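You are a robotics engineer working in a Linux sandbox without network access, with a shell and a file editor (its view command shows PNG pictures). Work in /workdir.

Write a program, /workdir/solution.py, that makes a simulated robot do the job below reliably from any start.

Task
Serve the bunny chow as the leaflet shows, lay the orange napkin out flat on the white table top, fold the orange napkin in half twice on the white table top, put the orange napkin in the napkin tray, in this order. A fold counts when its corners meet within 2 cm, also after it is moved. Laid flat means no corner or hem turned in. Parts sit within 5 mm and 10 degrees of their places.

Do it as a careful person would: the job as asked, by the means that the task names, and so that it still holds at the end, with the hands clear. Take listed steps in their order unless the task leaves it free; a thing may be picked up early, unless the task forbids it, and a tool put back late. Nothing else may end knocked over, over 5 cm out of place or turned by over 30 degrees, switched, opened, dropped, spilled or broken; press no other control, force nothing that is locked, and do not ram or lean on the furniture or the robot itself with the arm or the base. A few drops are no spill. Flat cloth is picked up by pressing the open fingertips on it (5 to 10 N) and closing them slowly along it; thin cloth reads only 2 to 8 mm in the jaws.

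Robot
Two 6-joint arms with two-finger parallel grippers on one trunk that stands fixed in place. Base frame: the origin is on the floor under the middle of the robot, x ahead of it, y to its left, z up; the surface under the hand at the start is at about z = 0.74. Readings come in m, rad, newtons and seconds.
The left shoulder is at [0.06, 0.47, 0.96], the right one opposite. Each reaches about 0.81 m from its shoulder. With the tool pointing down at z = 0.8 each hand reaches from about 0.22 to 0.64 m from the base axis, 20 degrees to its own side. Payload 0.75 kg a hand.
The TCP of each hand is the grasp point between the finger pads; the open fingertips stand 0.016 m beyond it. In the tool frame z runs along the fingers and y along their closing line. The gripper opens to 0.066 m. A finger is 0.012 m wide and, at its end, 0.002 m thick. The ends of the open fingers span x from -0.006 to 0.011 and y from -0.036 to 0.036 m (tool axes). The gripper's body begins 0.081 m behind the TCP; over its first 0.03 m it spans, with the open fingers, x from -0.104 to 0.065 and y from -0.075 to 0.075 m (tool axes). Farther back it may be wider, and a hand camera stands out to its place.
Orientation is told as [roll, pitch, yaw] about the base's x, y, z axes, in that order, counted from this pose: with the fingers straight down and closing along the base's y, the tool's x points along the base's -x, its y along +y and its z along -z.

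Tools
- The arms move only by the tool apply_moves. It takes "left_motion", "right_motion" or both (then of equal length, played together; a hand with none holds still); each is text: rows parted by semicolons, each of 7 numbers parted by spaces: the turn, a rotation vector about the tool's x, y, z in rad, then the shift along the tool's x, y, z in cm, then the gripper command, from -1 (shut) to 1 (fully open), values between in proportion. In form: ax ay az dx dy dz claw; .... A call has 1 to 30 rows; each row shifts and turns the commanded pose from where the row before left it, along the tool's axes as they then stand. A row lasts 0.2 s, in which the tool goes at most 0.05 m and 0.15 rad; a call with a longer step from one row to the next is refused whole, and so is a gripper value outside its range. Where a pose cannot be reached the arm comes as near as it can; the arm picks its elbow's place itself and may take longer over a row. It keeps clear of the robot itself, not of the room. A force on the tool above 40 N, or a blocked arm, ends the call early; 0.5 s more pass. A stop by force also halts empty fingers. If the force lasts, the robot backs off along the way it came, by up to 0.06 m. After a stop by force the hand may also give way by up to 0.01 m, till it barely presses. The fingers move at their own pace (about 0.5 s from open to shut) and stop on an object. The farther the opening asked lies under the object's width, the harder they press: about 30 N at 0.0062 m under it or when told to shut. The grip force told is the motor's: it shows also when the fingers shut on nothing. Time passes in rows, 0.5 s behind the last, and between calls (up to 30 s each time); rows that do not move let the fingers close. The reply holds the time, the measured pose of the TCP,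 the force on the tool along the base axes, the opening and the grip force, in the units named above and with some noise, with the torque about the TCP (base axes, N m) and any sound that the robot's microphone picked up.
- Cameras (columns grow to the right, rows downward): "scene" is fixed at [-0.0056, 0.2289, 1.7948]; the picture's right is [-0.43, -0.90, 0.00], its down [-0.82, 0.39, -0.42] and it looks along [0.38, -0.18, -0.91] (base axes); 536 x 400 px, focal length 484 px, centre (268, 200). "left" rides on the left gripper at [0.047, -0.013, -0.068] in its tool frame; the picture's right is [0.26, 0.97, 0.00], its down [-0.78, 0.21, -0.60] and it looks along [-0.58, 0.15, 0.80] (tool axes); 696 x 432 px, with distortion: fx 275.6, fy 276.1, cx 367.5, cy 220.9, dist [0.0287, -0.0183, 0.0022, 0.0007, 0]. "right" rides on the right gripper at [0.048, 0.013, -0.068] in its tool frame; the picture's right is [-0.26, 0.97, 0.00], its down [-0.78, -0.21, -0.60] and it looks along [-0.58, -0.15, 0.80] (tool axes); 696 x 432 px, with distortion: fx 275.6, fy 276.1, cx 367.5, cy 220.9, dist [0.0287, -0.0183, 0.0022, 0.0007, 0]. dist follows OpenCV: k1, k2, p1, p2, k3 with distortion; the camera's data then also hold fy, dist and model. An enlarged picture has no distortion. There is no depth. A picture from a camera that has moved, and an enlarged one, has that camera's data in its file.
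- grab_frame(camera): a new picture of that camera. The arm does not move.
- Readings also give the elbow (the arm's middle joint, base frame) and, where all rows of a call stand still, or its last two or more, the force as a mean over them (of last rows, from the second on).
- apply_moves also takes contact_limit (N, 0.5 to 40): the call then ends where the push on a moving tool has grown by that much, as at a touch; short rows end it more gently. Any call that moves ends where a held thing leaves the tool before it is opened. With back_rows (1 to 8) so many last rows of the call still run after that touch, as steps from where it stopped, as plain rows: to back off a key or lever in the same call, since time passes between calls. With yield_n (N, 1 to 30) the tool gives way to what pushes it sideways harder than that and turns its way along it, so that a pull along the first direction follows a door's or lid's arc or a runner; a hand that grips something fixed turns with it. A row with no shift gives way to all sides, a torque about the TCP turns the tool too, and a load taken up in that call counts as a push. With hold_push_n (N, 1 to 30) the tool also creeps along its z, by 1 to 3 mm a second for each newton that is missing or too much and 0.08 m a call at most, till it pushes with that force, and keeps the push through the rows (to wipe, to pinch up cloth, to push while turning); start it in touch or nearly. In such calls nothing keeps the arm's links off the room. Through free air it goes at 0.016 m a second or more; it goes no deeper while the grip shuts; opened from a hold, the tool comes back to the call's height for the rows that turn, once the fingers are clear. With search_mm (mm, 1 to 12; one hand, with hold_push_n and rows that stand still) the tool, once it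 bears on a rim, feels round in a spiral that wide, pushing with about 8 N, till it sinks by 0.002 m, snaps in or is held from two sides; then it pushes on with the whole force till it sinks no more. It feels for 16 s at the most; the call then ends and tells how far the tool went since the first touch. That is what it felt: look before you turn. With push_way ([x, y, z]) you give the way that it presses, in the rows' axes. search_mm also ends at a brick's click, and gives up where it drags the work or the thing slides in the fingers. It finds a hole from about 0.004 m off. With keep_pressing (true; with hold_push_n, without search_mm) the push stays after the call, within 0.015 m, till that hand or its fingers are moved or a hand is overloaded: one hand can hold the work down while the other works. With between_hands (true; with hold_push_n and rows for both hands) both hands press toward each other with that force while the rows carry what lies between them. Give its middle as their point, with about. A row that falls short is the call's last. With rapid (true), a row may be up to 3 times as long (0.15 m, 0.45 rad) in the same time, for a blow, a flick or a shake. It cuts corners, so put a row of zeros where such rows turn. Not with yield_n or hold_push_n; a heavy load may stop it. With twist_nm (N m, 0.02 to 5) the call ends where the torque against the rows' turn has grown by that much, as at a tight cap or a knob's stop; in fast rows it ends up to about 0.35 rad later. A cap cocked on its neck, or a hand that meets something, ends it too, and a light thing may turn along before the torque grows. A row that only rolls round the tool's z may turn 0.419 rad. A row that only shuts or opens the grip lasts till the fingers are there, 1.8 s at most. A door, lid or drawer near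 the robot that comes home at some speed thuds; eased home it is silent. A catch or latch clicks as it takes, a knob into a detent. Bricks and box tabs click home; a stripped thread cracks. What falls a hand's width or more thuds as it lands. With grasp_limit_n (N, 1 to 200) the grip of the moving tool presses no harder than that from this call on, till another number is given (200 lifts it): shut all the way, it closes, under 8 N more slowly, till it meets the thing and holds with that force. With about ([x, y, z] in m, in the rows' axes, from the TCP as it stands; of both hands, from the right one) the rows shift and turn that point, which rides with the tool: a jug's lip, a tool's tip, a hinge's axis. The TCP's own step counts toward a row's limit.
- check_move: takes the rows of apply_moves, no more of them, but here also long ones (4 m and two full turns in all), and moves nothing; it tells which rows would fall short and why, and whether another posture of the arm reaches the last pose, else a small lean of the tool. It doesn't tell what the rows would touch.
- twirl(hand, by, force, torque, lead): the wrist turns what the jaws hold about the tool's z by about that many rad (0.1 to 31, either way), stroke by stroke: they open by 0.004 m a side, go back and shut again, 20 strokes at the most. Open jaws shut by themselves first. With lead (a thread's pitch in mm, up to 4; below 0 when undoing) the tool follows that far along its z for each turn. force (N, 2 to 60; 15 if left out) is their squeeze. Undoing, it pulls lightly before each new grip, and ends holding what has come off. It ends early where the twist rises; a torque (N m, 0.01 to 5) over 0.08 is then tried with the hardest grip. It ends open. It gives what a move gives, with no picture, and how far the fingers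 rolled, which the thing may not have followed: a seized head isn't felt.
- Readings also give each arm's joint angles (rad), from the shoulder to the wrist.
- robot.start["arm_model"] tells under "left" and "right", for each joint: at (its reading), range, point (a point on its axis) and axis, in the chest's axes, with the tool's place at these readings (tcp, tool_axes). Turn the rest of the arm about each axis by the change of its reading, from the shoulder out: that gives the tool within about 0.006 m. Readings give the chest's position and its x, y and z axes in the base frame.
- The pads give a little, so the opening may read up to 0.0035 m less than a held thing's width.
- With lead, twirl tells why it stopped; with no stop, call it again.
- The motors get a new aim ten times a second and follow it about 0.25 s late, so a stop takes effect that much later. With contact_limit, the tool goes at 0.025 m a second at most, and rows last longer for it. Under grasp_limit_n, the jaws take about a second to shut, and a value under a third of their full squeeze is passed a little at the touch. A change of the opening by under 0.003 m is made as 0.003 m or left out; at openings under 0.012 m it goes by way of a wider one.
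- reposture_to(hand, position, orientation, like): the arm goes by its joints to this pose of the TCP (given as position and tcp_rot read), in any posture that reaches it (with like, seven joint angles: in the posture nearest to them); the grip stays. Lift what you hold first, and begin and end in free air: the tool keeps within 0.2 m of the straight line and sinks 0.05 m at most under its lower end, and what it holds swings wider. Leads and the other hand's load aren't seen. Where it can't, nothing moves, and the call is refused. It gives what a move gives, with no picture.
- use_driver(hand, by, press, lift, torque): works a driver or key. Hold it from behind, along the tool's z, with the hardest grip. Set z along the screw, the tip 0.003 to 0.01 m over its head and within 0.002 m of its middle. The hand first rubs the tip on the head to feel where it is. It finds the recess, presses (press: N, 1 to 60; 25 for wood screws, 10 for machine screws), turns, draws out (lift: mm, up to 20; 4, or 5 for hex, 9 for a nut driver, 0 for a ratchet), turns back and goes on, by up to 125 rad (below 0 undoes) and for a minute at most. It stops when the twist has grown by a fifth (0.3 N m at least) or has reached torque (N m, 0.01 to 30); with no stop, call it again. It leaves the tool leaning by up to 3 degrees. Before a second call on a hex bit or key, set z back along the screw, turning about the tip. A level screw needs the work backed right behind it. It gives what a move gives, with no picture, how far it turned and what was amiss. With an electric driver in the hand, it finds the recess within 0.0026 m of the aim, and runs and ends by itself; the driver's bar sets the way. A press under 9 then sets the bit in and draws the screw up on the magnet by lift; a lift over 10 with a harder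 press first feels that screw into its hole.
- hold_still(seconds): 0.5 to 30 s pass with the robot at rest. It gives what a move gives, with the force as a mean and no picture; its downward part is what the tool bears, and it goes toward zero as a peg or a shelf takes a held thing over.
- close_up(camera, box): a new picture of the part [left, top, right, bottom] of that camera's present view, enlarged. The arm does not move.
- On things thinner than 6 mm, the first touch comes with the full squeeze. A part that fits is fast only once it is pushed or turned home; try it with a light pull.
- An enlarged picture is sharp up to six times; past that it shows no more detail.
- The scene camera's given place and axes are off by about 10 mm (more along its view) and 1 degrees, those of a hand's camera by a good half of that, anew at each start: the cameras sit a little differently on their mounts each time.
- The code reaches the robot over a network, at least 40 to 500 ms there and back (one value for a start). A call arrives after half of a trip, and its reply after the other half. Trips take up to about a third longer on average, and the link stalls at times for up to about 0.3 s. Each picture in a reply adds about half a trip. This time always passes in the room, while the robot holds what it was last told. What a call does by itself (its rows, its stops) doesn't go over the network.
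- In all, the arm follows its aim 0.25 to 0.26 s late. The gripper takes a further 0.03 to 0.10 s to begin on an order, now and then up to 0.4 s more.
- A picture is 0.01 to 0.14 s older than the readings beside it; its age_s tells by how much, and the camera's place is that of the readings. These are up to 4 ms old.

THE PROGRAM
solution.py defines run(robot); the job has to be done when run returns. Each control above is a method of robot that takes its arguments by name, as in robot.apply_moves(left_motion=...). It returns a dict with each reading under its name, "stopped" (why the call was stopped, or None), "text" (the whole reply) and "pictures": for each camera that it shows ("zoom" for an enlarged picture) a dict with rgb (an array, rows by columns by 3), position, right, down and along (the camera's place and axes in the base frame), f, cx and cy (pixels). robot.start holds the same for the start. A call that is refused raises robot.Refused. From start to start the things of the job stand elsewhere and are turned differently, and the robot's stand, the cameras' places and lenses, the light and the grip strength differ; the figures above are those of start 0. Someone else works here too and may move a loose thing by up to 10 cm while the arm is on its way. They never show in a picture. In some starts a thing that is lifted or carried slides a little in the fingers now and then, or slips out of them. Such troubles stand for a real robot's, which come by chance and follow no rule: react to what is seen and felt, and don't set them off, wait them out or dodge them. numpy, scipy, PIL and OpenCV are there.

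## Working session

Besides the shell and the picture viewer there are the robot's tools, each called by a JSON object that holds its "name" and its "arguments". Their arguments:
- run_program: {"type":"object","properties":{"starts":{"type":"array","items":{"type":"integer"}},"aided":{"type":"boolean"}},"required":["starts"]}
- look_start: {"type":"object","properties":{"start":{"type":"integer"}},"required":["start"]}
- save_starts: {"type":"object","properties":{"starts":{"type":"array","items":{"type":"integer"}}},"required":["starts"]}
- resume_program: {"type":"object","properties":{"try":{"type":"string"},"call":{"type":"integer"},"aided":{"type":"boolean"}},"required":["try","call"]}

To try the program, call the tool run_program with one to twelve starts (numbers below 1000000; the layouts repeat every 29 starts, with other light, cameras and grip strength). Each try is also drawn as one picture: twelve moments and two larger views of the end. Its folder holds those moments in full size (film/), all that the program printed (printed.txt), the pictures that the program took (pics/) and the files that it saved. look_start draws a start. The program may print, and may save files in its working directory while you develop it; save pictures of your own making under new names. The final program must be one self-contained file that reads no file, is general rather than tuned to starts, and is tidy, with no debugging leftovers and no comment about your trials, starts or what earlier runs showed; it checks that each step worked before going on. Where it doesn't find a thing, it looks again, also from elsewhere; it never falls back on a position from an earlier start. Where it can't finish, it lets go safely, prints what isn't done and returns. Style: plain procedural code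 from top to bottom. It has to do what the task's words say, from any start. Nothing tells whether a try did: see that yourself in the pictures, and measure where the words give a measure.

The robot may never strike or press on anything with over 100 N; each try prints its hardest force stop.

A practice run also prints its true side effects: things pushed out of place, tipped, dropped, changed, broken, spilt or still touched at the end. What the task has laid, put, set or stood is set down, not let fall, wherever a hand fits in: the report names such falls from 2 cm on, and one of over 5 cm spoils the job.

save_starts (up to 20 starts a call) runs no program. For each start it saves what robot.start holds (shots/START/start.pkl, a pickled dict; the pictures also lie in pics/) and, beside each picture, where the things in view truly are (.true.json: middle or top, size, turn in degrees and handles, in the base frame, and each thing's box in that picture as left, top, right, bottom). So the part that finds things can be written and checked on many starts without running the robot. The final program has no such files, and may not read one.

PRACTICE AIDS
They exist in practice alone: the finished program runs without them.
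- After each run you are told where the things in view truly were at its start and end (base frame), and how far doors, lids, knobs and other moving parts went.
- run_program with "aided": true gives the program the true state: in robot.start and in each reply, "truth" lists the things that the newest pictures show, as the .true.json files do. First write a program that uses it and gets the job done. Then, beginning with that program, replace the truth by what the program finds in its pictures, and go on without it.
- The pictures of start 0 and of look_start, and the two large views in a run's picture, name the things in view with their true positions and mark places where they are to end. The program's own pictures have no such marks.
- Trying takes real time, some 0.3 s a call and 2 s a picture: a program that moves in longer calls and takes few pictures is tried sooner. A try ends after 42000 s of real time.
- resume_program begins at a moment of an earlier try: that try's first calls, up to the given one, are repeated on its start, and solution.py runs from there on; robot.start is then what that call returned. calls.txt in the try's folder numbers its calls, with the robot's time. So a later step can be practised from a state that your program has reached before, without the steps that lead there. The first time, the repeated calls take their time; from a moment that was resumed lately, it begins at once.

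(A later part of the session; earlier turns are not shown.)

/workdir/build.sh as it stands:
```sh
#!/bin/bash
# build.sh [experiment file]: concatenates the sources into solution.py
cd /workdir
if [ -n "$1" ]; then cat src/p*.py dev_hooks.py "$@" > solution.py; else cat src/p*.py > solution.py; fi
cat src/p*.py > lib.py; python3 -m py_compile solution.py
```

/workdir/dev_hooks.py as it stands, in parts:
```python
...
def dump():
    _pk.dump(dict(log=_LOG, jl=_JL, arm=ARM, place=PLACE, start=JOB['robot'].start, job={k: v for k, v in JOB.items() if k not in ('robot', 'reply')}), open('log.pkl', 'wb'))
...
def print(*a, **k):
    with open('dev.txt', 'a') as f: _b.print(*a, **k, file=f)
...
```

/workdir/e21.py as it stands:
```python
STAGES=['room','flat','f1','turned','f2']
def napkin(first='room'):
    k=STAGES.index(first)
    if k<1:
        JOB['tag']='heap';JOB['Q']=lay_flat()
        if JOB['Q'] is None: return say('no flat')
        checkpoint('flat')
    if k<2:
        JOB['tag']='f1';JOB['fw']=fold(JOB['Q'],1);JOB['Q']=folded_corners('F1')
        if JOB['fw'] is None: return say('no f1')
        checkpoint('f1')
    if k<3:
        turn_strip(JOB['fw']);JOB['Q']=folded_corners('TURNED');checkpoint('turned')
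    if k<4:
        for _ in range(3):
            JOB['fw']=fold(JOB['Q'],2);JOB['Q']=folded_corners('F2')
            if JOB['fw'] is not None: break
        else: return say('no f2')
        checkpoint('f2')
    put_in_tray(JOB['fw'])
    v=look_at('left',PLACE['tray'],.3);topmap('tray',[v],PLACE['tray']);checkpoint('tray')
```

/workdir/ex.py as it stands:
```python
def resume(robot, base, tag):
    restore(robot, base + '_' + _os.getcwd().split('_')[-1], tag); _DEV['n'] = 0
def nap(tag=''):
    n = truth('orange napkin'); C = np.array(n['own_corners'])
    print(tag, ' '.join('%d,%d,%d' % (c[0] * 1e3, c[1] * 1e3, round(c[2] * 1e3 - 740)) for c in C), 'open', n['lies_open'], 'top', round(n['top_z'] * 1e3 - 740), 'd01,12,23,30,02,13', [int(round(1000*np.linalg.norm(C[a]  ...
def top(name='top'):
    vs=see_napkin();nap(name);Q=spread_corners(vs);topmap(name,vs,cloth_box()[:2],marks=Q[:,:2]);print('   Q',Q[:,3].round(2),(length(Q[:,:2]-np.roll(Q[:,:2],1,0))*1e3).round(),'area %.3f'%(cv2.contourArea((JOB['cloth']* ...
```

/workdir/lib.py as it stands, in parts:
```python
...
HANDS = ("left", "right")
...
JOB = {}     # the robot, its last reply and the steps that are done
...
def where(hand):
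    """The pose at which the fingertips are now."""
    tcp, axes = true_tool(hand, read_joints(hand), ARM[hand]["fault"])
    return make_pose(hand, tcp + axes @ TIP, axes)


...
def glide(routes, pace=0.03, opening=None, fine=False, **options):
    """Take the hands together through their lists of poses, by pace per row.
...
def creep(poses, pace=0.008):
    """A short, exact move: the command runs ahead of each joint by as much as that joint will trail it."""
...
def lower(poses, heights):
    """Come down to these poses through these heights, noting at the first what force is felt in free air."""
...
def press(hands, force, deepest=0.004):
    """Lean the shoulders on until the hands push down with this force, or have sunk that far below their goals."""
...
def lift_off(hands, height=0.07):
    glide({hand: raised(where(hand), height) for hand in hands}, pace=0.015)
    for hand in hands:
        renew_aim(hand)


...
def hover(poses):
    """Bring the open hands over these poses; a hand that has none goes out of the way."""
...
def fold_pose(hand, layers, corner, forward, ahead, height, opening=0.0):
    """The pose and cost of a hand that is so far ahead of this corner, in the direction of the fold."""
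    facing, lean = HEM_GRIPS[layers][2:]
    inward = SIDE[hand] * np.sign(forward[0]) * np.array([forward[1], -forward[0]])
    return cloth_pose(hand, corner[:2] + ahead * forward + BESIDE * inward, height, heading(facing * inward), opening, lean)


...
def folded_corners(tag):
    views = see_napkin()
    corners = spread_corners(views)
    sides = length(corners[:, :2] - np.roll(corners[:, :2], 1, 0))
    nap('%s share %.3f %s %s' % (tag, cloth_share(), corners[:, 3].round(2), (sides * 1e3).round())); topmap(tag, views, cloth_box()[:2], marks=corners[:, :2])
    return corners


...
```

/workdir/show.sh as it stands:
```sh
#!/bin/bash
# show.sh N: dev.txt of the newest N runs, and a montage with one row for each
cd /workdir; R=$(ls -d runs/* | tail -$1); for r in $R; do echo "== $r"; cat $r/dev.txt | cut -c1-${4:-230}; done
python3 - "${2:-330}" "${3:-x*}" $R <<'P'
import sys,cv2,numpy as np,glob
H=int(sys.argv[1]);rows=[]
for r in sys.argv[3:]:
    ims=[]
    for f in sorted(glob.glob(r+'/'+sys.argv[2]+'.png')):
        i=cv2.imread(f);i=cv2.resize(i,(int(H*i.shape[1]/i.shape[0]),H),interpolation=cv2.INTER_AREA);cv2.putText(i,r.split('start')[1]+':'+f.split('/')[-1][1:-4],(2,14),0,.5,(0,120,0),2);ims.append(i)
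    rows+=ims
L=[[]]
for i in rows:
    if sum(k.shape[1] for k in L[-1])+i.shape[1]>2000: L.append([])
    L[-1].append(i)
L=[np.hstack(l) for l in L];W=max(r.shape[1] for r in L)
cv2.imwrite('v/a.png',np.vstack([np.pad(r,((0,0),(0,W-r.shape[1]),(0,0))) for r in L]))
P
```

```bash
cd /workdir && cat src/p5_serve.py; grep -n "serve_all" -A32 ex.py dev_hooks.py e2*.py | grep -v "^e22" | head -60
```

```text
# ---------------------------------------------------------------- finding things

def find_cloth(views, low, high, step=0.003):
    """The outline of the largest piece of orange cloth in this area."""
    points = at_height(grid(low, high, step), TABLE + 0.002)
    mask = np.nan_to_num(from_above(views, [likeness(view, "cloth") for view in views], points)) > 0.5
    for name in PLACE:
        if name in PATCH:
            mask &= distance_to(name, points)[0] > 0
    mask = cv2.morphologyEx(mask.astype(np.uint8), cv2.MORPH_OPEN, np.ones((3, 3), np.uint8))
    loops = cv2.findContours(mask, cv2.RETR_EXTERNAL, cv2.CHAIN_APPROX_NONE)[0]
    loop = max(loops, key=cv2.contourArea, default=None)
    if loop is None or cv2.contourArea(loop) * step ** 2 < 0.007:
        return None
    return points[loop[:, 0, 1], loop[:, 0, 0], :2]


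def find_table_edge(views):
    """Where the table top begins, on the robot's side."""
    points = at_height(grid((0.1, -0.4), (0.45, 0.4), 0.003), TABLE)
    share = np.nan_to_num(from_above(views, [likeness(view, "table") for view in views], points)).mean(1)
    return points[np.argmax(share > 0.6 * share.max()), 0, 0]


def find_things(views):
    """Find the leaflet, the table's edge, the loose parts and the napkin in pictures of the whole table."""
    if "leaflet" not in PLACE:
        place, score = find_leaflet(views)
        if score > 0.25:
            PLACE["leaflet"] = place
    JOB["edge"] = find_table_edge(views)
    loose = [name for name in SEATS if name not in JOB["done"]]
    for name in loose:
        PLACE.pop(name, None)
        LEVEL.pop(name, None)
    for name in loose:
        place, score = spot(views, name, (0.15, -0.75), (0.75, 0.4), avoid=[thing for thing in PLACE if thing in PATCH])
        if score > 0.35:
            PLACE[name] = place
    JOB["cloth"] = find_cloth(views, (0.15, -0.4), (0.8, 0.7))
    if JOB["cloth"] is not None:
        PLACE["heap"] = np.r_[JOB["cloth"].mean(0), 0.0]


def look_for(name):
    """Search for a part that is not where it was: first around there, then all over the table."""
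    if name in PLACE:
        view = look_at(nearer_hand(PLACE[name]), PLACE[name], 0.3)
        measure(view, "board", 0.0)
        for level in (0.0, BOARD_TOP):
            LEVEL[name] = level
            if measure(view, name, 0.14, tilt=0.1) and (distance_to("board", at_height(PLACE[name], 0.0))[0] < 0) == (level > 0):
                return True
    for shift in (0.03, -0.04):
        for hand in HANDS:
            travel(hand, overview_poses(hand, shift * SIDE[hand])[0])
        find_things(overview(HANDS, shift))
        if name in PLACE and measure(look_at(nearer_hand(PLACE[name]), PLACE[name], 0.22), name, 0.04):
            return True
    return False


# ---------------------------------------------------------------- planning the grasps

GRIP = {"loaf": 9, "plug": 6, "chutney": 20, "carrot": 20, "raita": 20, "spoon": 20}
BREAD = ("loaf", "plug")
HOVER = 0.05


def seat_of(name):
    """Where a part belongs, as [x, y, yaw]; the plug goes by the loaf that it closes."""
    if name == "plug":
        return PLACE["loaf"]
    return np.r_[laid(SEATS[name][:2], PLACE["board"]), PLACE["board"][2]]


def grasps_of(name):
    """Ways to hold a part, as rows of the hand's pose in the part's frame and the width held."""
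    pitches, across = np.arange(-0.8, 0.81, 0.1), [-np.pi / 2, np.pi / 2]
    if name == "loaf":
        return combinations([0], [0], [0.04], [-0.07, 0, 0.07], pitches, across, [0.058])
    if name == "plug":
        return np.vstack([combinations([0], [0], [0.0155], [-0.12, 0, 0.12], pitches, yaws, [width])
                          for yaws, width in ((across, 0.04), ([0, np.pi], 0.056))])
    if name == "spoon":
        return np.vstack([combinations([-0.04, -0.028, -0.015, 0.0], [0], [0.0028 + 0.01 * roll ** 2], [roll], pitches, [0, np.pi], [0.011])
                          for roll in (-0.4, -0.3, -0.15, 0, 0.15, 0.3, 0.4)])
    return combinations([0], [0], [0.017], [0], pitches, np.arange(24) * np.pi / 12, [0.0415])


def wide_enough(width):
    return np.minimum(OPENING, width + np.where(width < 0.02, 0.013, 0.02))


def holding_poses(hand, grasps, places, level):
    xy = places[..., :2] + grasps[..., :1] * way(places[..., 2])
    angles = grasps[..., 3:6] + places[..., 2:] * [0, 0, 1]
    return unwound(hand, np.concatenate([at_height(xy, TABLE + level + grasps[..., 2]), angles], -1))


def awkwardness(hand, poses, openings, skip):
    """The cost of working at these poses: 100 or more where they are out of reach or touch something."""
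    cost = np.maximum(strain(hand, poses), strain(hand, backed(poses, HOVER)) / 2) + strain(hand, raised(poses, HOVER)) // 100 * 2
    cost[cost >= 50] = 200.0
    for opening in np.unique(openings):
        these = (cost < 50) & (openings == opening)
        room = np.minimum(*(clearance(p[these], hand_points(opening), skip) for p in (poses, backed(poses, 0.025))))
        cost[these] += np.clip(1 - room / 0.014, 0, 9) ** 2 * 6 + 100 * (room < 0)
    return cost


def seat_choices(name):
    """Rows of the turns about the vertical, and about the spoon's handle, that a part may have over its seat."""
    turns = np.arange(0, 2 * np.pi, PERIOD.get(name, np.pi / 12))
    return combinations(turns, np.arange(-0.4, 0.41, 0.1) if name == "spoon" else [0.0])


def seat_costs(hand, name, grasps):
    """For each of these grasps and each seat choice, the cost of putting the part in its seat."""
    costs = []
    for yaw, roll in seat_choices(name):
        poses = holding_poses(hand, grasps, seat_of(name) + [0, 0, yaw], SEATS[name][2] + 0.004 * (name == "spoon"))
        poses[:, 3] += roll * np.cos(grasps[:, 5])
        costs.append(awkwardness(hand, poses, grasps[:, 6] + 0.007, (name, "board") + ("loaf",) * (name == "plug")) + 5 * abs(roll))
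    return np.array(costs).T


def lean_costs(hand, grasps):
    return 6 * np.abs(grasps[:, 3]) + 2 * np.abs(grasps[:, 4]) + (hand == "left") + (grasps[:, 6] == 0.056)


def pick_choices(hand, name):
    """The best grasps for a part where it lies, and their costs."""
    grasps, level = grasps_of(name), LEVEL.get(name, 0.0)
    under = ["board"] * (level > 0) + ["loaf"] * (level > 0.03)
    poses = holding_poses(hand, grasps, PLACE[name], level)
    cost = awkwardness(hand, poses, wide_enough(grasps[:, 6]), [name] + under) + lean_costs(hand, grasps)
    best = np.argsort(cost)[:60]
    return grasps[best], cost[best]


def plan_part(name):
    """The cost, hand and grasp of the best way to take a part straight to its seat."""
    plans = []
    for hand in HANDS:
        grasps, cost = pick_choices(hand, name)
        cost = cost + seat_costs(hand, name, grasps).min(1)
        plans.append((cost.min(), hand, grasps[cost.argmin()], None))
    return min(plans, key=lambda plan: plan[0])


def plan_relay(name):
    """The cost, hand, grasp and free place for a part that must be put down and taken anew on its way."""
    steps = np.arange(-0.175, 0.18, 0.025)
    places = PLACE[name] + combinations(steps, steps, np.arange(12) * np.pi / 6)
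    points = at_height(places[:, None, :2] + np.linspace(-1, 1, 3)[:, None] * SIZE[name][0] * way(places[:, None, 2]), TABLE)
    room = [distance_to(thing, points)[0] for thing in PLACE if thing in SIZE and thing != name] + [points[..., 0] - JOB["edge"]]
    if JOB["cloth"] is not None:
        room.append(length(points[..., None, :2] - JOB["cloth"][::4]).min(-1))
    room = np.min(room, axis=(0, 2)) - SIZE[name][1]
    places, onward = places[room > 0.015], []
    for hand in HANDS:
        grasps = grasps_of(name)[grasps_of(name)[:, 5] < np.pi + 0.1]
        cost = seat_costs(hand, name, grasps).min(1) + lean_costs(hand, grasps)
        onward += [cost[i] + 2 * strain(hand, holding_poses(hand, grasps[i], places, 0.0)) for i in np.argsort(cost)[:40]]
    onward = np.min(onward, 0) + 60 * np.maximum(0.05 - room[room > 0.015], 0)
    plans = [(200.0, None, None, None)]
    for hand in HANDS:
        for grasp, cost in list(zip(*pick_choices(hand, name)))[:8]:
            few = np.argsort(onward + strain(hand, holding_poses(hand, grasp, places, 0.0)))[:30]
            poses = holding_poses(hand, grasp, places[few], 0.0)
            cost = cost + onward[few] + awkwardness(hand, poses, np.full(len(few), grasp[6] + 0.01), [name])
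            plans.append((cost.min(), hand, grasp, places[few[cost.argmin()]]))
    return min(plans, key=lambda plan: plan[0])


# ---------------------------------------------------------------- serving

def draw_out_board():
    """If a seat lies too near the robot's deck, grip the board between two hollows and draw it out a little."""
    start = PLACE["board"]
    for pull in (0.0, 0.015, 0.03, 0.042):
        PLACE["board"] = start + [pull, 0, 0]
        upright = {name: grasps_of(name)[np.abs(grasps_of(name)[:, 3:5]).sum(1) < 0.01] for name in ("loaf", "chutney", "spoon")}
        if all(min(seat_costs(hand, name, grasps[:12]).min() for hand in HANDS) < 1.2 for name, grasps in upright.items()):
            break
    PLACE["board"] = start
    if not pull:
        return
    hand = "right"
    measure(look_at(hand, start, 0.3), "board", 0.14)
    pairs = np.array([(seat_of(a)[:2], seat_of(b)[:2]) for a in DISHES for b in DISHES if a != b])
    poses = unwound(hand, np.c_[at_height(pairs.mean(1), TABLE + 0.0105), np.zeros((6, 2)), heading(pairs[:, 0] - pairs[:, 1]) + np.pi / 2])
    pose = poses[(awkwardness(hand, poses, np.full(6, 0.056), ["board"]) - poses[:, 0]).argmin()]
    travel(hand, raised(pose, 0.04), 0.056)
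    lower({hand: pose}, [0.02, 0.008, 0.0])
    set_opening([hand], 0.0, grasp_limit_n=25)
    set_opening([hand], 0.0)
    print('   board grip', gap(hand), pull)
    creep({hand: pose + [pull, 0, 0, 0, 0, 0]}, pace=0.005)
    let_go(hand, 0.04)
    measure(look_at(hand, start + [pull, 0, 0], 0.3), "board", 0.06)
    print('   board', PLACE['board'] - start)


def let_go(hand, width):
    """Open the fingers and draw back; where they catch in a hollow, ease them out of it first."""
    opening, start = min(OPENING, width + 0.008), where(hand)
    for rise in (0.005, 0.01, 0.015):
        set_opening([hand], opening, 2)
        if gap(hand) < opening - 0.003:
            set_opening([hand], opening, 2)
        if gap(hand) > opening - 0.003:
            break
        print('   CAUGHT', gap(hand))
        set_opening([hand], 0.0)
        creep({hand: raised(start, rise)})
    else:
        set_opening([hand], opening, 2)
    glide({hand: backed(ARM[hand]["goal"], HOVER + 0.02)}, pace=0.012)
    renew_aim(hand)


def pick_up(name, hand, grasp):
    """Take a part with this grasp.  Gives its origin and axes in the tool's frame, or None."""
    level, above = LEVEL.get(name, 0.0), SIZE[name][3] - grasp[2]
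    planned = holding_poses(hand, grasp, PLACE[name], level)
    park(other(hand))
    travel(hand, backed(planned, HOVER + above), OPENING)
    fit = measure(look(hand), name, 0.03, tilt=0.1 if level and name != "plug" else 0.008)
    if not fit:
        look_for(name)
        return None
    pose = holding_poses(hand, grasp, PLACE[name], level)
    if length(pose[:2] - planned[:2]) > 0.015 or abs(pose[5] - planned[5]) > 0.25:
        return None
    if level:
        pose[:2] += fit["axes"][:2, 2] * (grasp[2] + above / 2)
        pose[2] = max(pose[2], TABLE + BOARD_TOP + 0.001)
    glide({hand: backed(pose, above + 0.024)}, pace=0.012, opening=wide_enough(grasp[6]))
    for back in (above + 0.012, above / 4 + 0.003, 0.0):
        creep({hand: backed(pose, back)})
    trim([hand], 0.002, 2)
    set_opening([hand], 0.0, grasp_limit_n=GRIP[name])
    set_opening([hand], 0.0)
    print('   grip', name, hand, grasp.round(2), gap(hand), JOB['reply'][hand + '_grasp_force'], ((where(hand) - pose) * 1e3).round(1)[:3])
    if not grasp[6] * (0.7 if name in BREAD else 1.0) - 0.004 < gap(hand) < grasp[6] + 0.005:
        let_go(hand, grasp[6])
        return None
    now = where(hand)
    origin, axes = attitude(now).T @ (body_of(name)[1] - now[:3]), attitude(now).T @ fit["axes"]
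    origin[1] = -grasp[2] * axes[1, 2]
    LEVEL.pop(name, None)
    glide({hand: raised(pose, 0.035)}, pace=0.012)
    return None if has_lost(hand, name, grasp) else (origin, axes)


def pose_for(hand, hold, place, level, roll=0.0):
    """The hand's pose at which what it holds is at this place."""
    axes, pivot = turn(2, place[2]) @ turn(0, roll), np.array([0, 0, 0.006])
    tool = axes @ hold[1].T
    return make_pose(hand, at_height(place, TABLE + level) + pivot - axes @ pivot - tool @ hold[0], tool)


def see_held(view, name, hold, width):
    """Fit the part between the fingers, which squash the bread.  Gives its origin and axes in the tool's frame."""
    tip, tool = view["tool"]
    closing = np.abs(hold[1][1])
    squash = 1 - closing ** 2 * (1 - view["gap"] / width) * (name in BREAD)
    fits = [fit_shape(view, lambda eye: edges_of(name, eye / squash) * np.r_[squash, squash, 1, 1, 1],
                      tip + tool @ (hold[0] + shift), tool @ hold[1], np.r_[0.004 - 0.003 * closing, 0.015 + 0.05 * closing],
                      reaches=(16, 10, 6, 4, 3))
            for shift in ([0, 0, 0], [0, 0, 0.007], [0.005, 0, 0], [-0.005, 0, 0])]
    fit = max(fits, key=lambda fit: fit["met"] * (1.15 if fit is fits[0] else 1))
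    print('   held', name, fit['met'], round(fit['share'], 2), ((tool.T @ (fit["origin"] - tip) - hold[0]) * 1e3).round(1), np.degrees(spin_of(tool.T @ fit['axes'] @ hold[1].T)).round(1))
    return (tool.T @ (fit["origin"] - tip), tool.T @ fit["axes"]) if fit["share"] > 0.45 and fit["met"] > 20 else hold


def held_body(view, name, hold):
    tip, tool = view["tool"]
    return [(name, tip + tool @ hold[0], tool @ hold[1])]


def load_of(name, hold):
    """What travel() has to know of a held part."""
    points = np.vstack([at_height(loop[::4], z) for rings in BODIES[name] for loop, z in rings])
    return dict(load=hold[0] + points @ hold[1].T, skip=[name], pace=0.025)


def has_lost(hand, name, grasp):
    """True if the part has left the fingers; it is then thought to lie under them."""
    if gap(hand) > grasp[6] / 2:
        return False
    print('   LOST', name, where(hand))
    PLACE[name] = np.r_[where(hand)[:2], PLACE[name][2]]
    glide({hand: raised(where(hand), 0.03)})
    renew_aim(hand)
    look_for(name)
    return True


def wiggle(hand):
    """Circle the fingertips from the wrist, so that a part that rests on the rim of its seat slips in."""
    pose, steps = ARM[hand]["goal"], np.arange(1, 19)
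    arm = attitude(pose)[:, 2] * (WRIST + TIP[2])
    swings = [spin(at_height(size * way(angle), 0.0)) for size, angle in zip(np.interp(steps, [0, 9, 16, 18], [0.012, 0.028, 0.028, 0]), steps * 0.85)]
    play({hand: [np.r_[make_pose(hand, pose[:3] + swing @ arm - arm, swing @ attitude(pose)), 0.0] for swing in swings]})


def see_board_past(hand, name, hold):
    """Measure the board, looking past the part in the hand."""
    for aside in (0.12, -0.12, 0.0):
        view = look_at(hand, PLACE["board"][:2] + [0, aside], 0.28, **load_of(name, hold))
        held = held_body(view, name, hold)
        fit = measure(view, "board", 0.0, held) or measure(view, "board", 0.14, held)
        if fit:
            return fit
    return None


def aim_at_seat(name, hand, grasp, hold):
    """Carry the held part over its seat and aim it by sight.  Gives the pose in which it
    will sit, its turn there and how it lies in the hand, or None if it is lost on the way."""
    seen = None
    for _ in range(3):
        yaw, roll = seat_choices(name)[seat_costs(hand, name, grasp[None])[0].argmin()]
        planned = pose_for(hand, hold, seat_of(name) + [0, 0, yaw], SEATS[name][2], roll)
        travel(hand, raised(planned, 0.035 if name == "plug" else 0.05), **load_of(name, hold))
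        if has_lost(hand, name, grasp):
            return None
        view = look(hand)
        hold = see_held(view, name, hold, grasp[6])
        seen = measure(view, "board", 0.0, held_body(view, name, hold)) or seen
        if name == "plug":
            seen = measure(view, "loaf", 0.0, held_body(view, name, hold)) or seen
        pose = pose_for(hand, hold, seat_of(name) + [0, 0, yaw], SEATS[name][2], roll)
        print('   aim', ((pose - planned) * 1e3).round(1), seen and (seen['met'], round(float(seen['share']), 2))); aim_truth(view, name, hold)
        if not seen:
            seen = see_board_past(hand, name, hold)
        elif length(pose[:2] - planned[:2]) < 0.015:
            break
    # The fingertips stay above the rim of the seat.
    pose[2] = max(pose[2], TABLE + (SEATS["loaf"][2] + SIZE["loaf"][3] + 0.005 if name == "plug" else BOARD_TOP))
    return pose, yaw, hold


def went_in(name, hand, grasp, hold, pose):
    """Ease the held part into its seat.  False if it is felt or seen to catch on the rim."""
    for height in (0.006, 0.0015):
        creep({hand: raised(pose, height)})
    if name != "plug":
        press([hand], 3.0, 0.007)
        print('   pressed', ((where(hand) - pose) * 1e3).round(1)[:3], round(push_felt(hand), 1), end='')
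        wiggle(hand)
    print('   end', ((where(hand) - pose) * 1e3).round(1)[:3], round(push_felt(hand), 1))
    high = where(hand)[2] - pose[2]
    if name == "spoon":
        return creep({hand: raised(where(hand), 0.002)})
    if name in DISHES:
        return high < 0.0035
    origin, axes = see_held(look(hand), name, hold, grasp[6]); seat_truth(name)
    return high < 0.006 and length(spin_of(axes @ hold[1].T)[:2]) < 0.07


def put_in_seat(name, hand, grasp, hold):
    """Set the held part down in its seat, aiming anew where it catches.  False if it is lost on the way."""
    for tries_left in (2, 1, 0):
        aim = aim_at_seat(name, hand, grasp, hold)
        if aim is None:
            return False
        pose, yaw, hold = aim
        lower({hand: pose}, [0.028, 0.02, 0.012])
        trim([hand], 0.0007)
        if has_lost(hand, name, grasp):
            return False
        if went_in(name, hand, grasp, hold, pose) or not tries_left:
            break
        glide({hand: raised(pose, 0.03)}, pace=0.012)
    LEVEL[name], PLACE[name] = SEATS[name][2], seat_of(name) + [0, 0, yaw]
    let_go(hand, grasp[6])
    return True


def put_aside(name, hand, grasp, hold, place):
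    pose = pose_for(hand, hold, place, 0.0)
    travel(hand, raised(pose, 0.03), **load_of(name, hold))
    if not has_lost(hand, name, grasp):
        lower({hand: pose}, [0.012, 0.002])
        press([hand], 2.0, 0.01)
        PLACE[name] = place
        let_go(hand, grasp[6])


def misfit(hand, name):
    """Look at a part on the board.  Under 1 if it sits well in its seat."""
    set_opening([hand], OPENING)
    for distance in (0.0, 0.2, 0.27):
        view = look_at(hand, seat_of(name), distance) if distance else look(hand)
        base = measure(view, "board", distance / 5)
        if name == "plug":
            base = measure(view, "loaf", 0.0)
            PLACE[name][:2] = PLACE["loaf"][:2]
        fit = measure(view, name, 0.0, tilt=0.008 if name == "plug" else 0.15)
        if base and fit:
            turned = wrap(PLACE[name][2] - seat_of(name)[2], PERIOD.get(name, 1e-9))
            high = (fit["origin"][2] - base["origin"][2] - SEATS[name][2]) * (name != "plug")
            print('   seen', (own_frame(seat_of(name), PLACE[name]) * 1e3).round(1), 'yaw %.1f high %.1f tilt %.1f share %.2f' % (np.degrees(turned), high * 1e3, np.degrees(np.arccos(fit['axes'][2, 2])), fit['share']), distance)
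            aside, lean = length(PLACE[name][:2] - seat_of(name)[:2]), length(fit["axes"][:2, 2])
            if name == "spoon":
                return max(aside / 0.0046, abs(turned) / 0.12, high / 0.006, lean / 0.13)
            return max(aside / 0.0035, abs(turned) / 0.1, high / 0.0028, lean / 0.055)
    look_for(name)
    return 9.0


def serve(name):
    """Bring one part to its seat.  True once it is seen to sit there."""
    puts = 0
    for _ in range(12):
        if name not in PLACE and not look_for(name):
            return False
        part, (cost, hand, grasp, place) = name, plan_part(name)
        if cost > 12:
            cost, hand, grasp, place = min(plan_relay(name), (cost + 2, hand, grasp, place), key=lambda plan: plan[0])
        neighbours = [thing for thing in SEATS if thing in PLACE and thing != name and thing not in JOB["done"]]
        if cost > 100 and neighbours:
            part = min(neighbours, key=lambda thing: length(PLACE[thing][:2] - PLACE[name][:2]))
            cost, hand, grasp, place = plan_relay(part)
        if cost > 100:
            return False
        hold = pick_up(part, hand, grasp)
        if hold and place is not None:
            put_aside(part, hand, grasp, hold, place)
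        elif hold and put_in_seat(name, hand, grasp, hold):
            puts += 1
            r = misfit(hand, name); seat_truth(name)
            if r < (1.0 if puts < 3 else 1.8):
                return True
    return False
```

```bash
cd /workdir && grep -ln "def serve_all" *.py src/*.py; grep -h "def serve_all" -A28 $(grep -ln "def serve_all" *.py | head -1); cat src/p3_survey.py | tail -60; ls *.py
```

```text
e10.py
def serve_all(robot):
    begin(robot)
    for h in HANDS: ARM[h]['drifted']=True; renew_aim(h)
    vs=survey(0.0) or survey(0.03)
    find_things(vs[:6]);print('edge',JOB['edge'],_DEV['truth'].get('white table top'))
    JOB['home']=PLACE['board'].copy()
    draw_out_board()
    for k,n in enumerate(SEATS):
        JOB['tag']=n
        r=serve(n);print(n,r,JOB['reply']['time'])
        if not r: break
        JOB['done'].append(n)
    checkpoint('served');say(JOB['done'],_DEV['calls'])
def run(robot):
    try:
        serve_all(robot)
        JOB['tag']='room';JOB['spot']=napkin_spot();print('spot',JOB['spot'])
        say('room',make_room(),JOB['spot'])
        for n in SEATS: seat_truth(n)
        checkpoint('room');JOB['tag']='heap'
        c=JOB['cloth'].mean(0)
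        vs=[look_at('left',c+[d,0],.33) for d in (-.07,.07)]
        topmap('heap',vs,c);say(_DEV['calls'])
    finally: dump()
    joints = joints_for(hand, poses) * [2, 2, 2, 1, 1, 0.6]
    chosen = [int(np.abs(poses[:, 3:5]).sum(1).argmin())] if len(poses) else []
    while 0 < len(chosen) < min(count, len(poses)):
        chosen.append(int(length(joints[:, None] - joints[chosen]).min(1).argmax()))
    return list(poses[chosen][np.argsort(poses[chosen, 5])])


def overview_poses(hand, shift):
    side = SIDE[hand]
    return [np.array([x, side * y + shift, z, 0.0, pitch, -0.26 * side])
            for x, y, z, pitch in ((0.28, 0.3, 1.06, 0.15), (0.39, 0.22, 1.06, 0.05), (0.46, 0.32, 1.06, -0.15))]


def overview(hands, shift):
    """Pictures of the whole table from high up."""
    views = []
    for step in range(3):
        glide({hand: overview_poses(hand, shift * SIDE[hand])[step] for hand in hands}, opening=OPENING)
        views += [look(hand) for hand in hands]
    return views


def find_board_and_tray(views):
    """Find both roughly, and which way round the board lies."""
    for name in ("board", "tray"):
        PLACE[name], score = spot(views, name, (0.15, -0.7), (0.65, 0.8))
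        if score < 0.25:
            return False
    PLACE["board"] = max((PLACE["board"] + [0, 0, half] for half in (0, np.pi)), key=lambda place: sum(
        fit_thing(view, "board", *lying_at(place), LOOSE, reaches=(10, 6, 3, 2))["met"] for view in views))
    return True


def survey(shift):
    """Look over the table and calibrate both arms on the fingers, the board and the tray.
    Gives the pictures taken, or none if they do not agree."""
    views = overview(HANDS, shift)
    for hand in HANDS:
        ARM[hand]["white"] = np.median([view["white"] for view in views if view["hand"] == hand], 0)
    sightings = [s for hand in HANDS for s in sight_fingers(hand, [view for view in views if view["hand"] == hand])]
    if sightings:
        calibrate(sightings)
    if not find_board_and_tray([place_view(view) for view in views]):
        return []
    sightings += [s for view in views for s in sight_things(view)]
    for plan in ({"right": ("board", 6), "left": ("tray", 4)}, {"left": ("board", 4)}):
        if sightings:
            calibrate(sightings)
        poses = {hand: calibration_poses(hand, *plan[hand]) if hand in plan else [rest_pose(hand)] for hand in HANDS}
        for step in range(max(len(p) for p in poses.values())):
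            glide({hand: poses[hand][step] for hand in HANDS if step < len(poses[hand])})
            for hand in plan:
                if step < len(poses[hand]):
                    views.append(look(hand))
                    sightings += sight_things(views[-1])
    sound = [s for s, error in zip(sightings, calibrate(sightings)) if error < 9] if sightings else []
    if len(sound) < 0.7 * len(sightings) or any(sum(s["hand"] == hand for s in sound) < 5 for hand in HANDS):
        return []
    calibrate(sound)
    return [place_view(view) for view in views]
cal.py
dev_hooks.py
dv.py
e1.py
e10.py
e11.py
e12.py
e13.py
e14.py
e15.py
e16.py
e17.py
e18.py
e19.py
e2.py
e20.py
e21.py
e22.py
e23.py
e3.py
e4.py
e5.py
e6.py
e7.py
e8.py
e9.py
ex.py
ex_cloth.py
lay.py
lib.py
lv.py
mont.py
off.py
solution.py
t1.py
t10.py
t11.py
t12.py
t13.py
t14.py
t15.py
t16.py
t17.py
t18.py
t19.py
t2.py
t20.py
t21.py
t22.py
t23.py
t24.py
t25.py
t26.py
t27.py
t28.py
t3.py
t4.py
t4b.py
t5.py
t6.py
t7.py
t8.py
t9.py
xl.py
```

```bash
cd /workdir && ./show.sh 1 330 'x*' 10 >/dev/null; ls runs/068_start8
```

```text
calls.txt
ck_f1.pkl
ck_f2.pkl
ck_flat.pkl
ck_tray.pkl
ck_turned.pkl
dev.txt
film
film.png
log.pkl
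pics
printed.txt
solution.py
x01_lay.png
x02_lay.png
x03_lay.png
x04_lay.png
x05_F1.png
x06_TURNED.png
x07_F2.png
x08_SPUN.png
x09_tray.png
y04_bleft.png
y04_bright.png
y06_bleft.png
y06_bright.png
```

View /workdir/v/a.png

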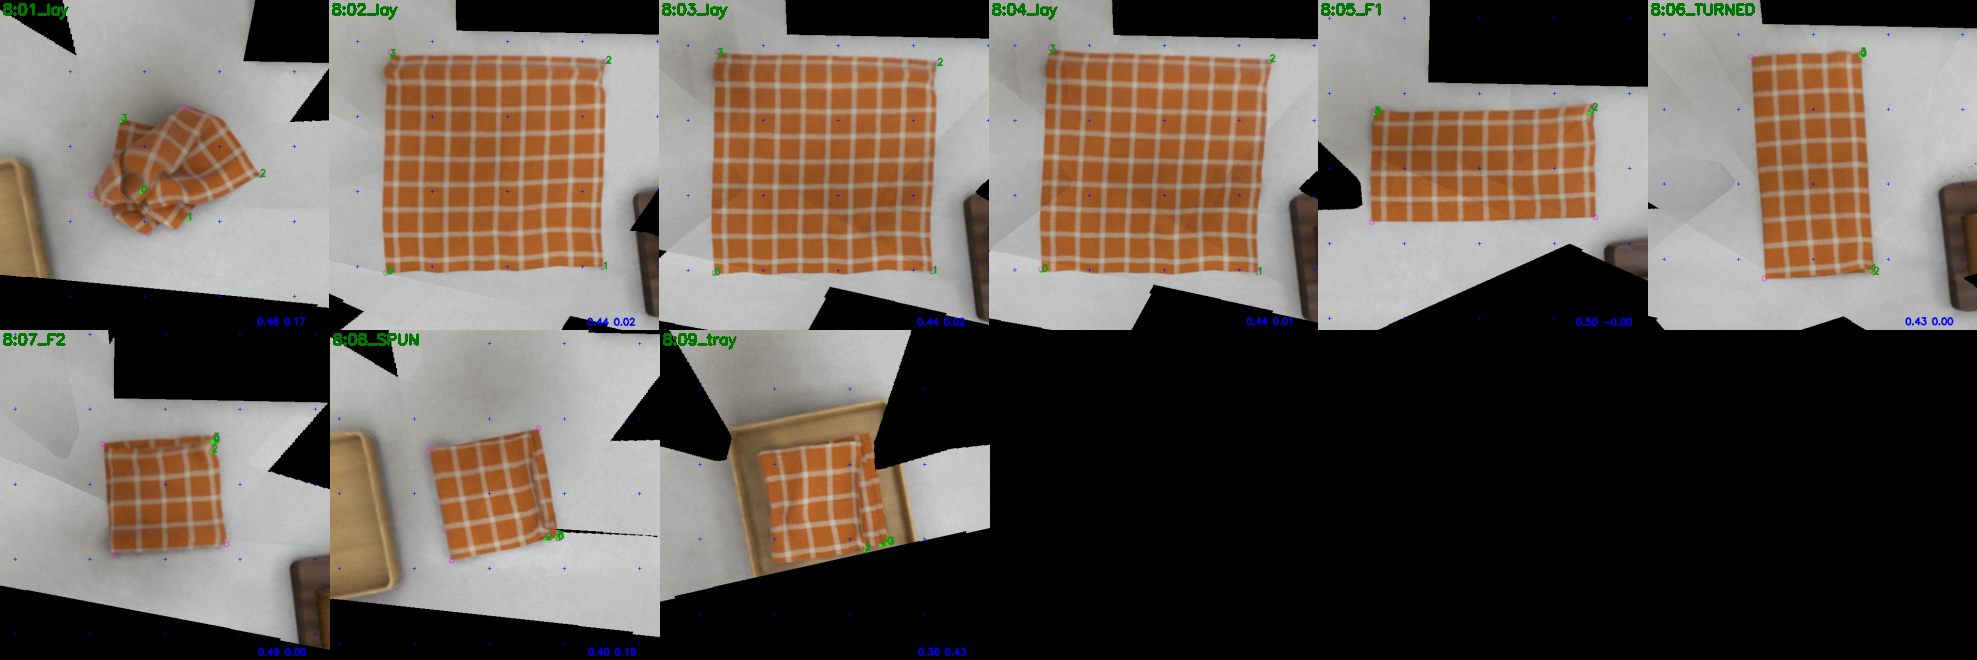

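```bash
cd /workdir && python3 - <<'P'
s=open('e10.py').read()
i=s.index('def serve_all');j=s.index('def run')
open('ex.py','a').write(s[i:j])
P
cat > e24.py <<'E'
def run(robot):
    resume(robot,'068','f2')
    try:
        Q=JOB['Q'];fw=JOB['fw']
        land=dict(zip(HANDS,Q[[0,3]]))
        def P(ahead,height,op=0.0): return {h:fold_pose(h,2,land[h],fw,ahead,height,op)[0] for h in HANDS}
        hover(P(-0.035,0.02));nap('hover')
        glide(P(-0.035,0.04),pace=.015,opening=0.0)
        lower(P(-0.035,0.0),[.03,.02,.016]);nap('low')
        creep(P(-0.012,0.016));nap('fwd');print([where(h) for h in HANDS])
        creep(P(-0.008,0.008));nap('down')
        press(HANDS,4.0,0.012);nap('pressed');print([where(h) for h in HANDS])
        lift_off(HANDS);nap('lifted')
        JOB['reply']=JOB['robot'].hold_still(seconds=5);nap('5s')
        folded_corners('PAT')
    finally: dump()
E
./build.sh ex.py e21.py e24.py
```

```text
(no output)
```

{"name": "resume_program", "arguments": {"try": "068_start8", "call": 493, "aided": true}}

```text
start 8: the program ran to its end; ended at 842 s after 16 calls; force stops 0; side effects: none; picture: runs/069_start8/film.png
truly, at the start (base frame, m): serving board middle [0.293, -0.067, 0.748], turned -87.0 degrees; curry-filled loaf middle [0.48, -0.174, 0.77], turned 85.0 degrees; bread plug middle [0.311, -0.301, 0.752], turned -95.0 degrees; sambal spoon middle [0.503, -0.043, 0.746], turned 108.0 degrees; carrot sambal dish middle [0.516, -0.353, 0.756], turned -104.0 degrees; chutney dish middle [0.562, -0.154, 0.756], turned 70.0 degrees; raita dish middle [0.31, -0.38, 0.756], turned 47.0 degrees; orange napkin middle [0.455, 0.181, 0.76], its own corners [[0.439, 0.205, 0.74], [0.402, 0.144, 0.758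], [0.46, 0.046, 0.741], [0.534, 0.232, 0.742]], 27% lying open; white table top top [0.506, 0.04, 0.74], turned -90.0 degrees; tray top [0.357, 0.433, 0.745], turned -79.0 degrees; leaflet middle [0.707, -0.158, 0.873], turned -91.0 degrees; napkin tray middle [0.357, 0.433, 0.754], turned -79.0 degrees
truly, at the end (base frame, m): serving board middle [0.326, -0.286, 0.748], turned -83.0 degrees; curry-filled loaf middle [0.319, -0.223, 0.779], turned -83.0 degrees; bread plug middle [0.32, -0.224, 0.812], turned 97.0 degrees; sambal spoon middle [0.274, -0.334, 0.755], turned -83.0 degrees; carrot sambal dish middle [0.377, -0.291, 0.765], turned -159.0 degrees; chutney dish middle [0.385, -0.354, 0.765], turned -2.0 degrees; raita dish middle [0.327, -0.33, 0.765], turned 113.0 degrees; orange napkin middle [0.482, -0.001, 0.743], its own corners [[0.554, -0.067, 0.742], [0.555, -0.065, 0.745], [0.551, -0.066, 0.753], [0.556, -0.067, 0.741]], 26% lying open; white table top top [0.506, 0.04, 0.74], turned -90.0 degrees; leaflet middle [0.707, -0.158, 0.873], turned -91.0 degrees
```

```bash
cd /workdir && ./show.sh 1 500
```

```text
== runs/069_start8
hover 557,-65,1 557,-62,9 543,-62,25 559,-64,1 open 0.26 top 25 d01,12,23,30,02,13 [9, 21, 29, 2, 28, 8]
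low 557,-65,1 557,-62,9 543,-62,25 559,-64,1 open 0.26 top 25 d01,12,23,30,02,13 [9, 21, 29, 2, 28, 8]
fwd 557,-64,2 558,-62,6 555,-63,10 559,-64,1 open 0.26 top 15 d01,12,23,30,02,13 [5, 5, 10, 2, 8, 5]
[array([ 0.544 ,  0.0628,  0.7561, -0.1489,  0.4488,  1.6312]), array([ 0.5508, -0.0502,  0.7553,  0.2993,  0.4479, -1.5199])]
down 558,-64,1 559,-62,2 557,-63,2 560,-64,0 open 0.26 top 14 d01,12,23,30,02,13 [2, 2, 4, 2, 2, 3]
pressed 558,-64,1 559,-62,2 557,-63,2 560,-64,0 open 0.26 top 14 d01,12,23,30,02,13 [2, 2, 4, 2, 2, 3]
[array([ 0.548 ,  0.0621,  0.7488, -0.2222,  0.3796,  1.6355]), array([ 0.5553, -0.0477,  0.7482,  0.2964,  0.4491, -1.5176])]
lifted 554,-67,2 555,-65,5 551,-66,13 556,-67,1 open 0.26 top 14 d01,12,23,30,02,13 [4, 9, 13, 2, 11, 5]
5s 554,-67,2 555,-65,5 551,-66,13 556,-67,1 open 0.26 top 14 d01,12,23,30,02,13 [4, 9, 13, 2, 11, 5]
PAT share 0.244 [0.85 0.66 0.76 0.85] [150. 148. 150. 144.] 554,-67,2 555,-65,5 551,-66,13 556,-67,1 open 0.26 top 14 d01,12,23,30,02,13 [4, 9, 13, 2, 11, 5]
```

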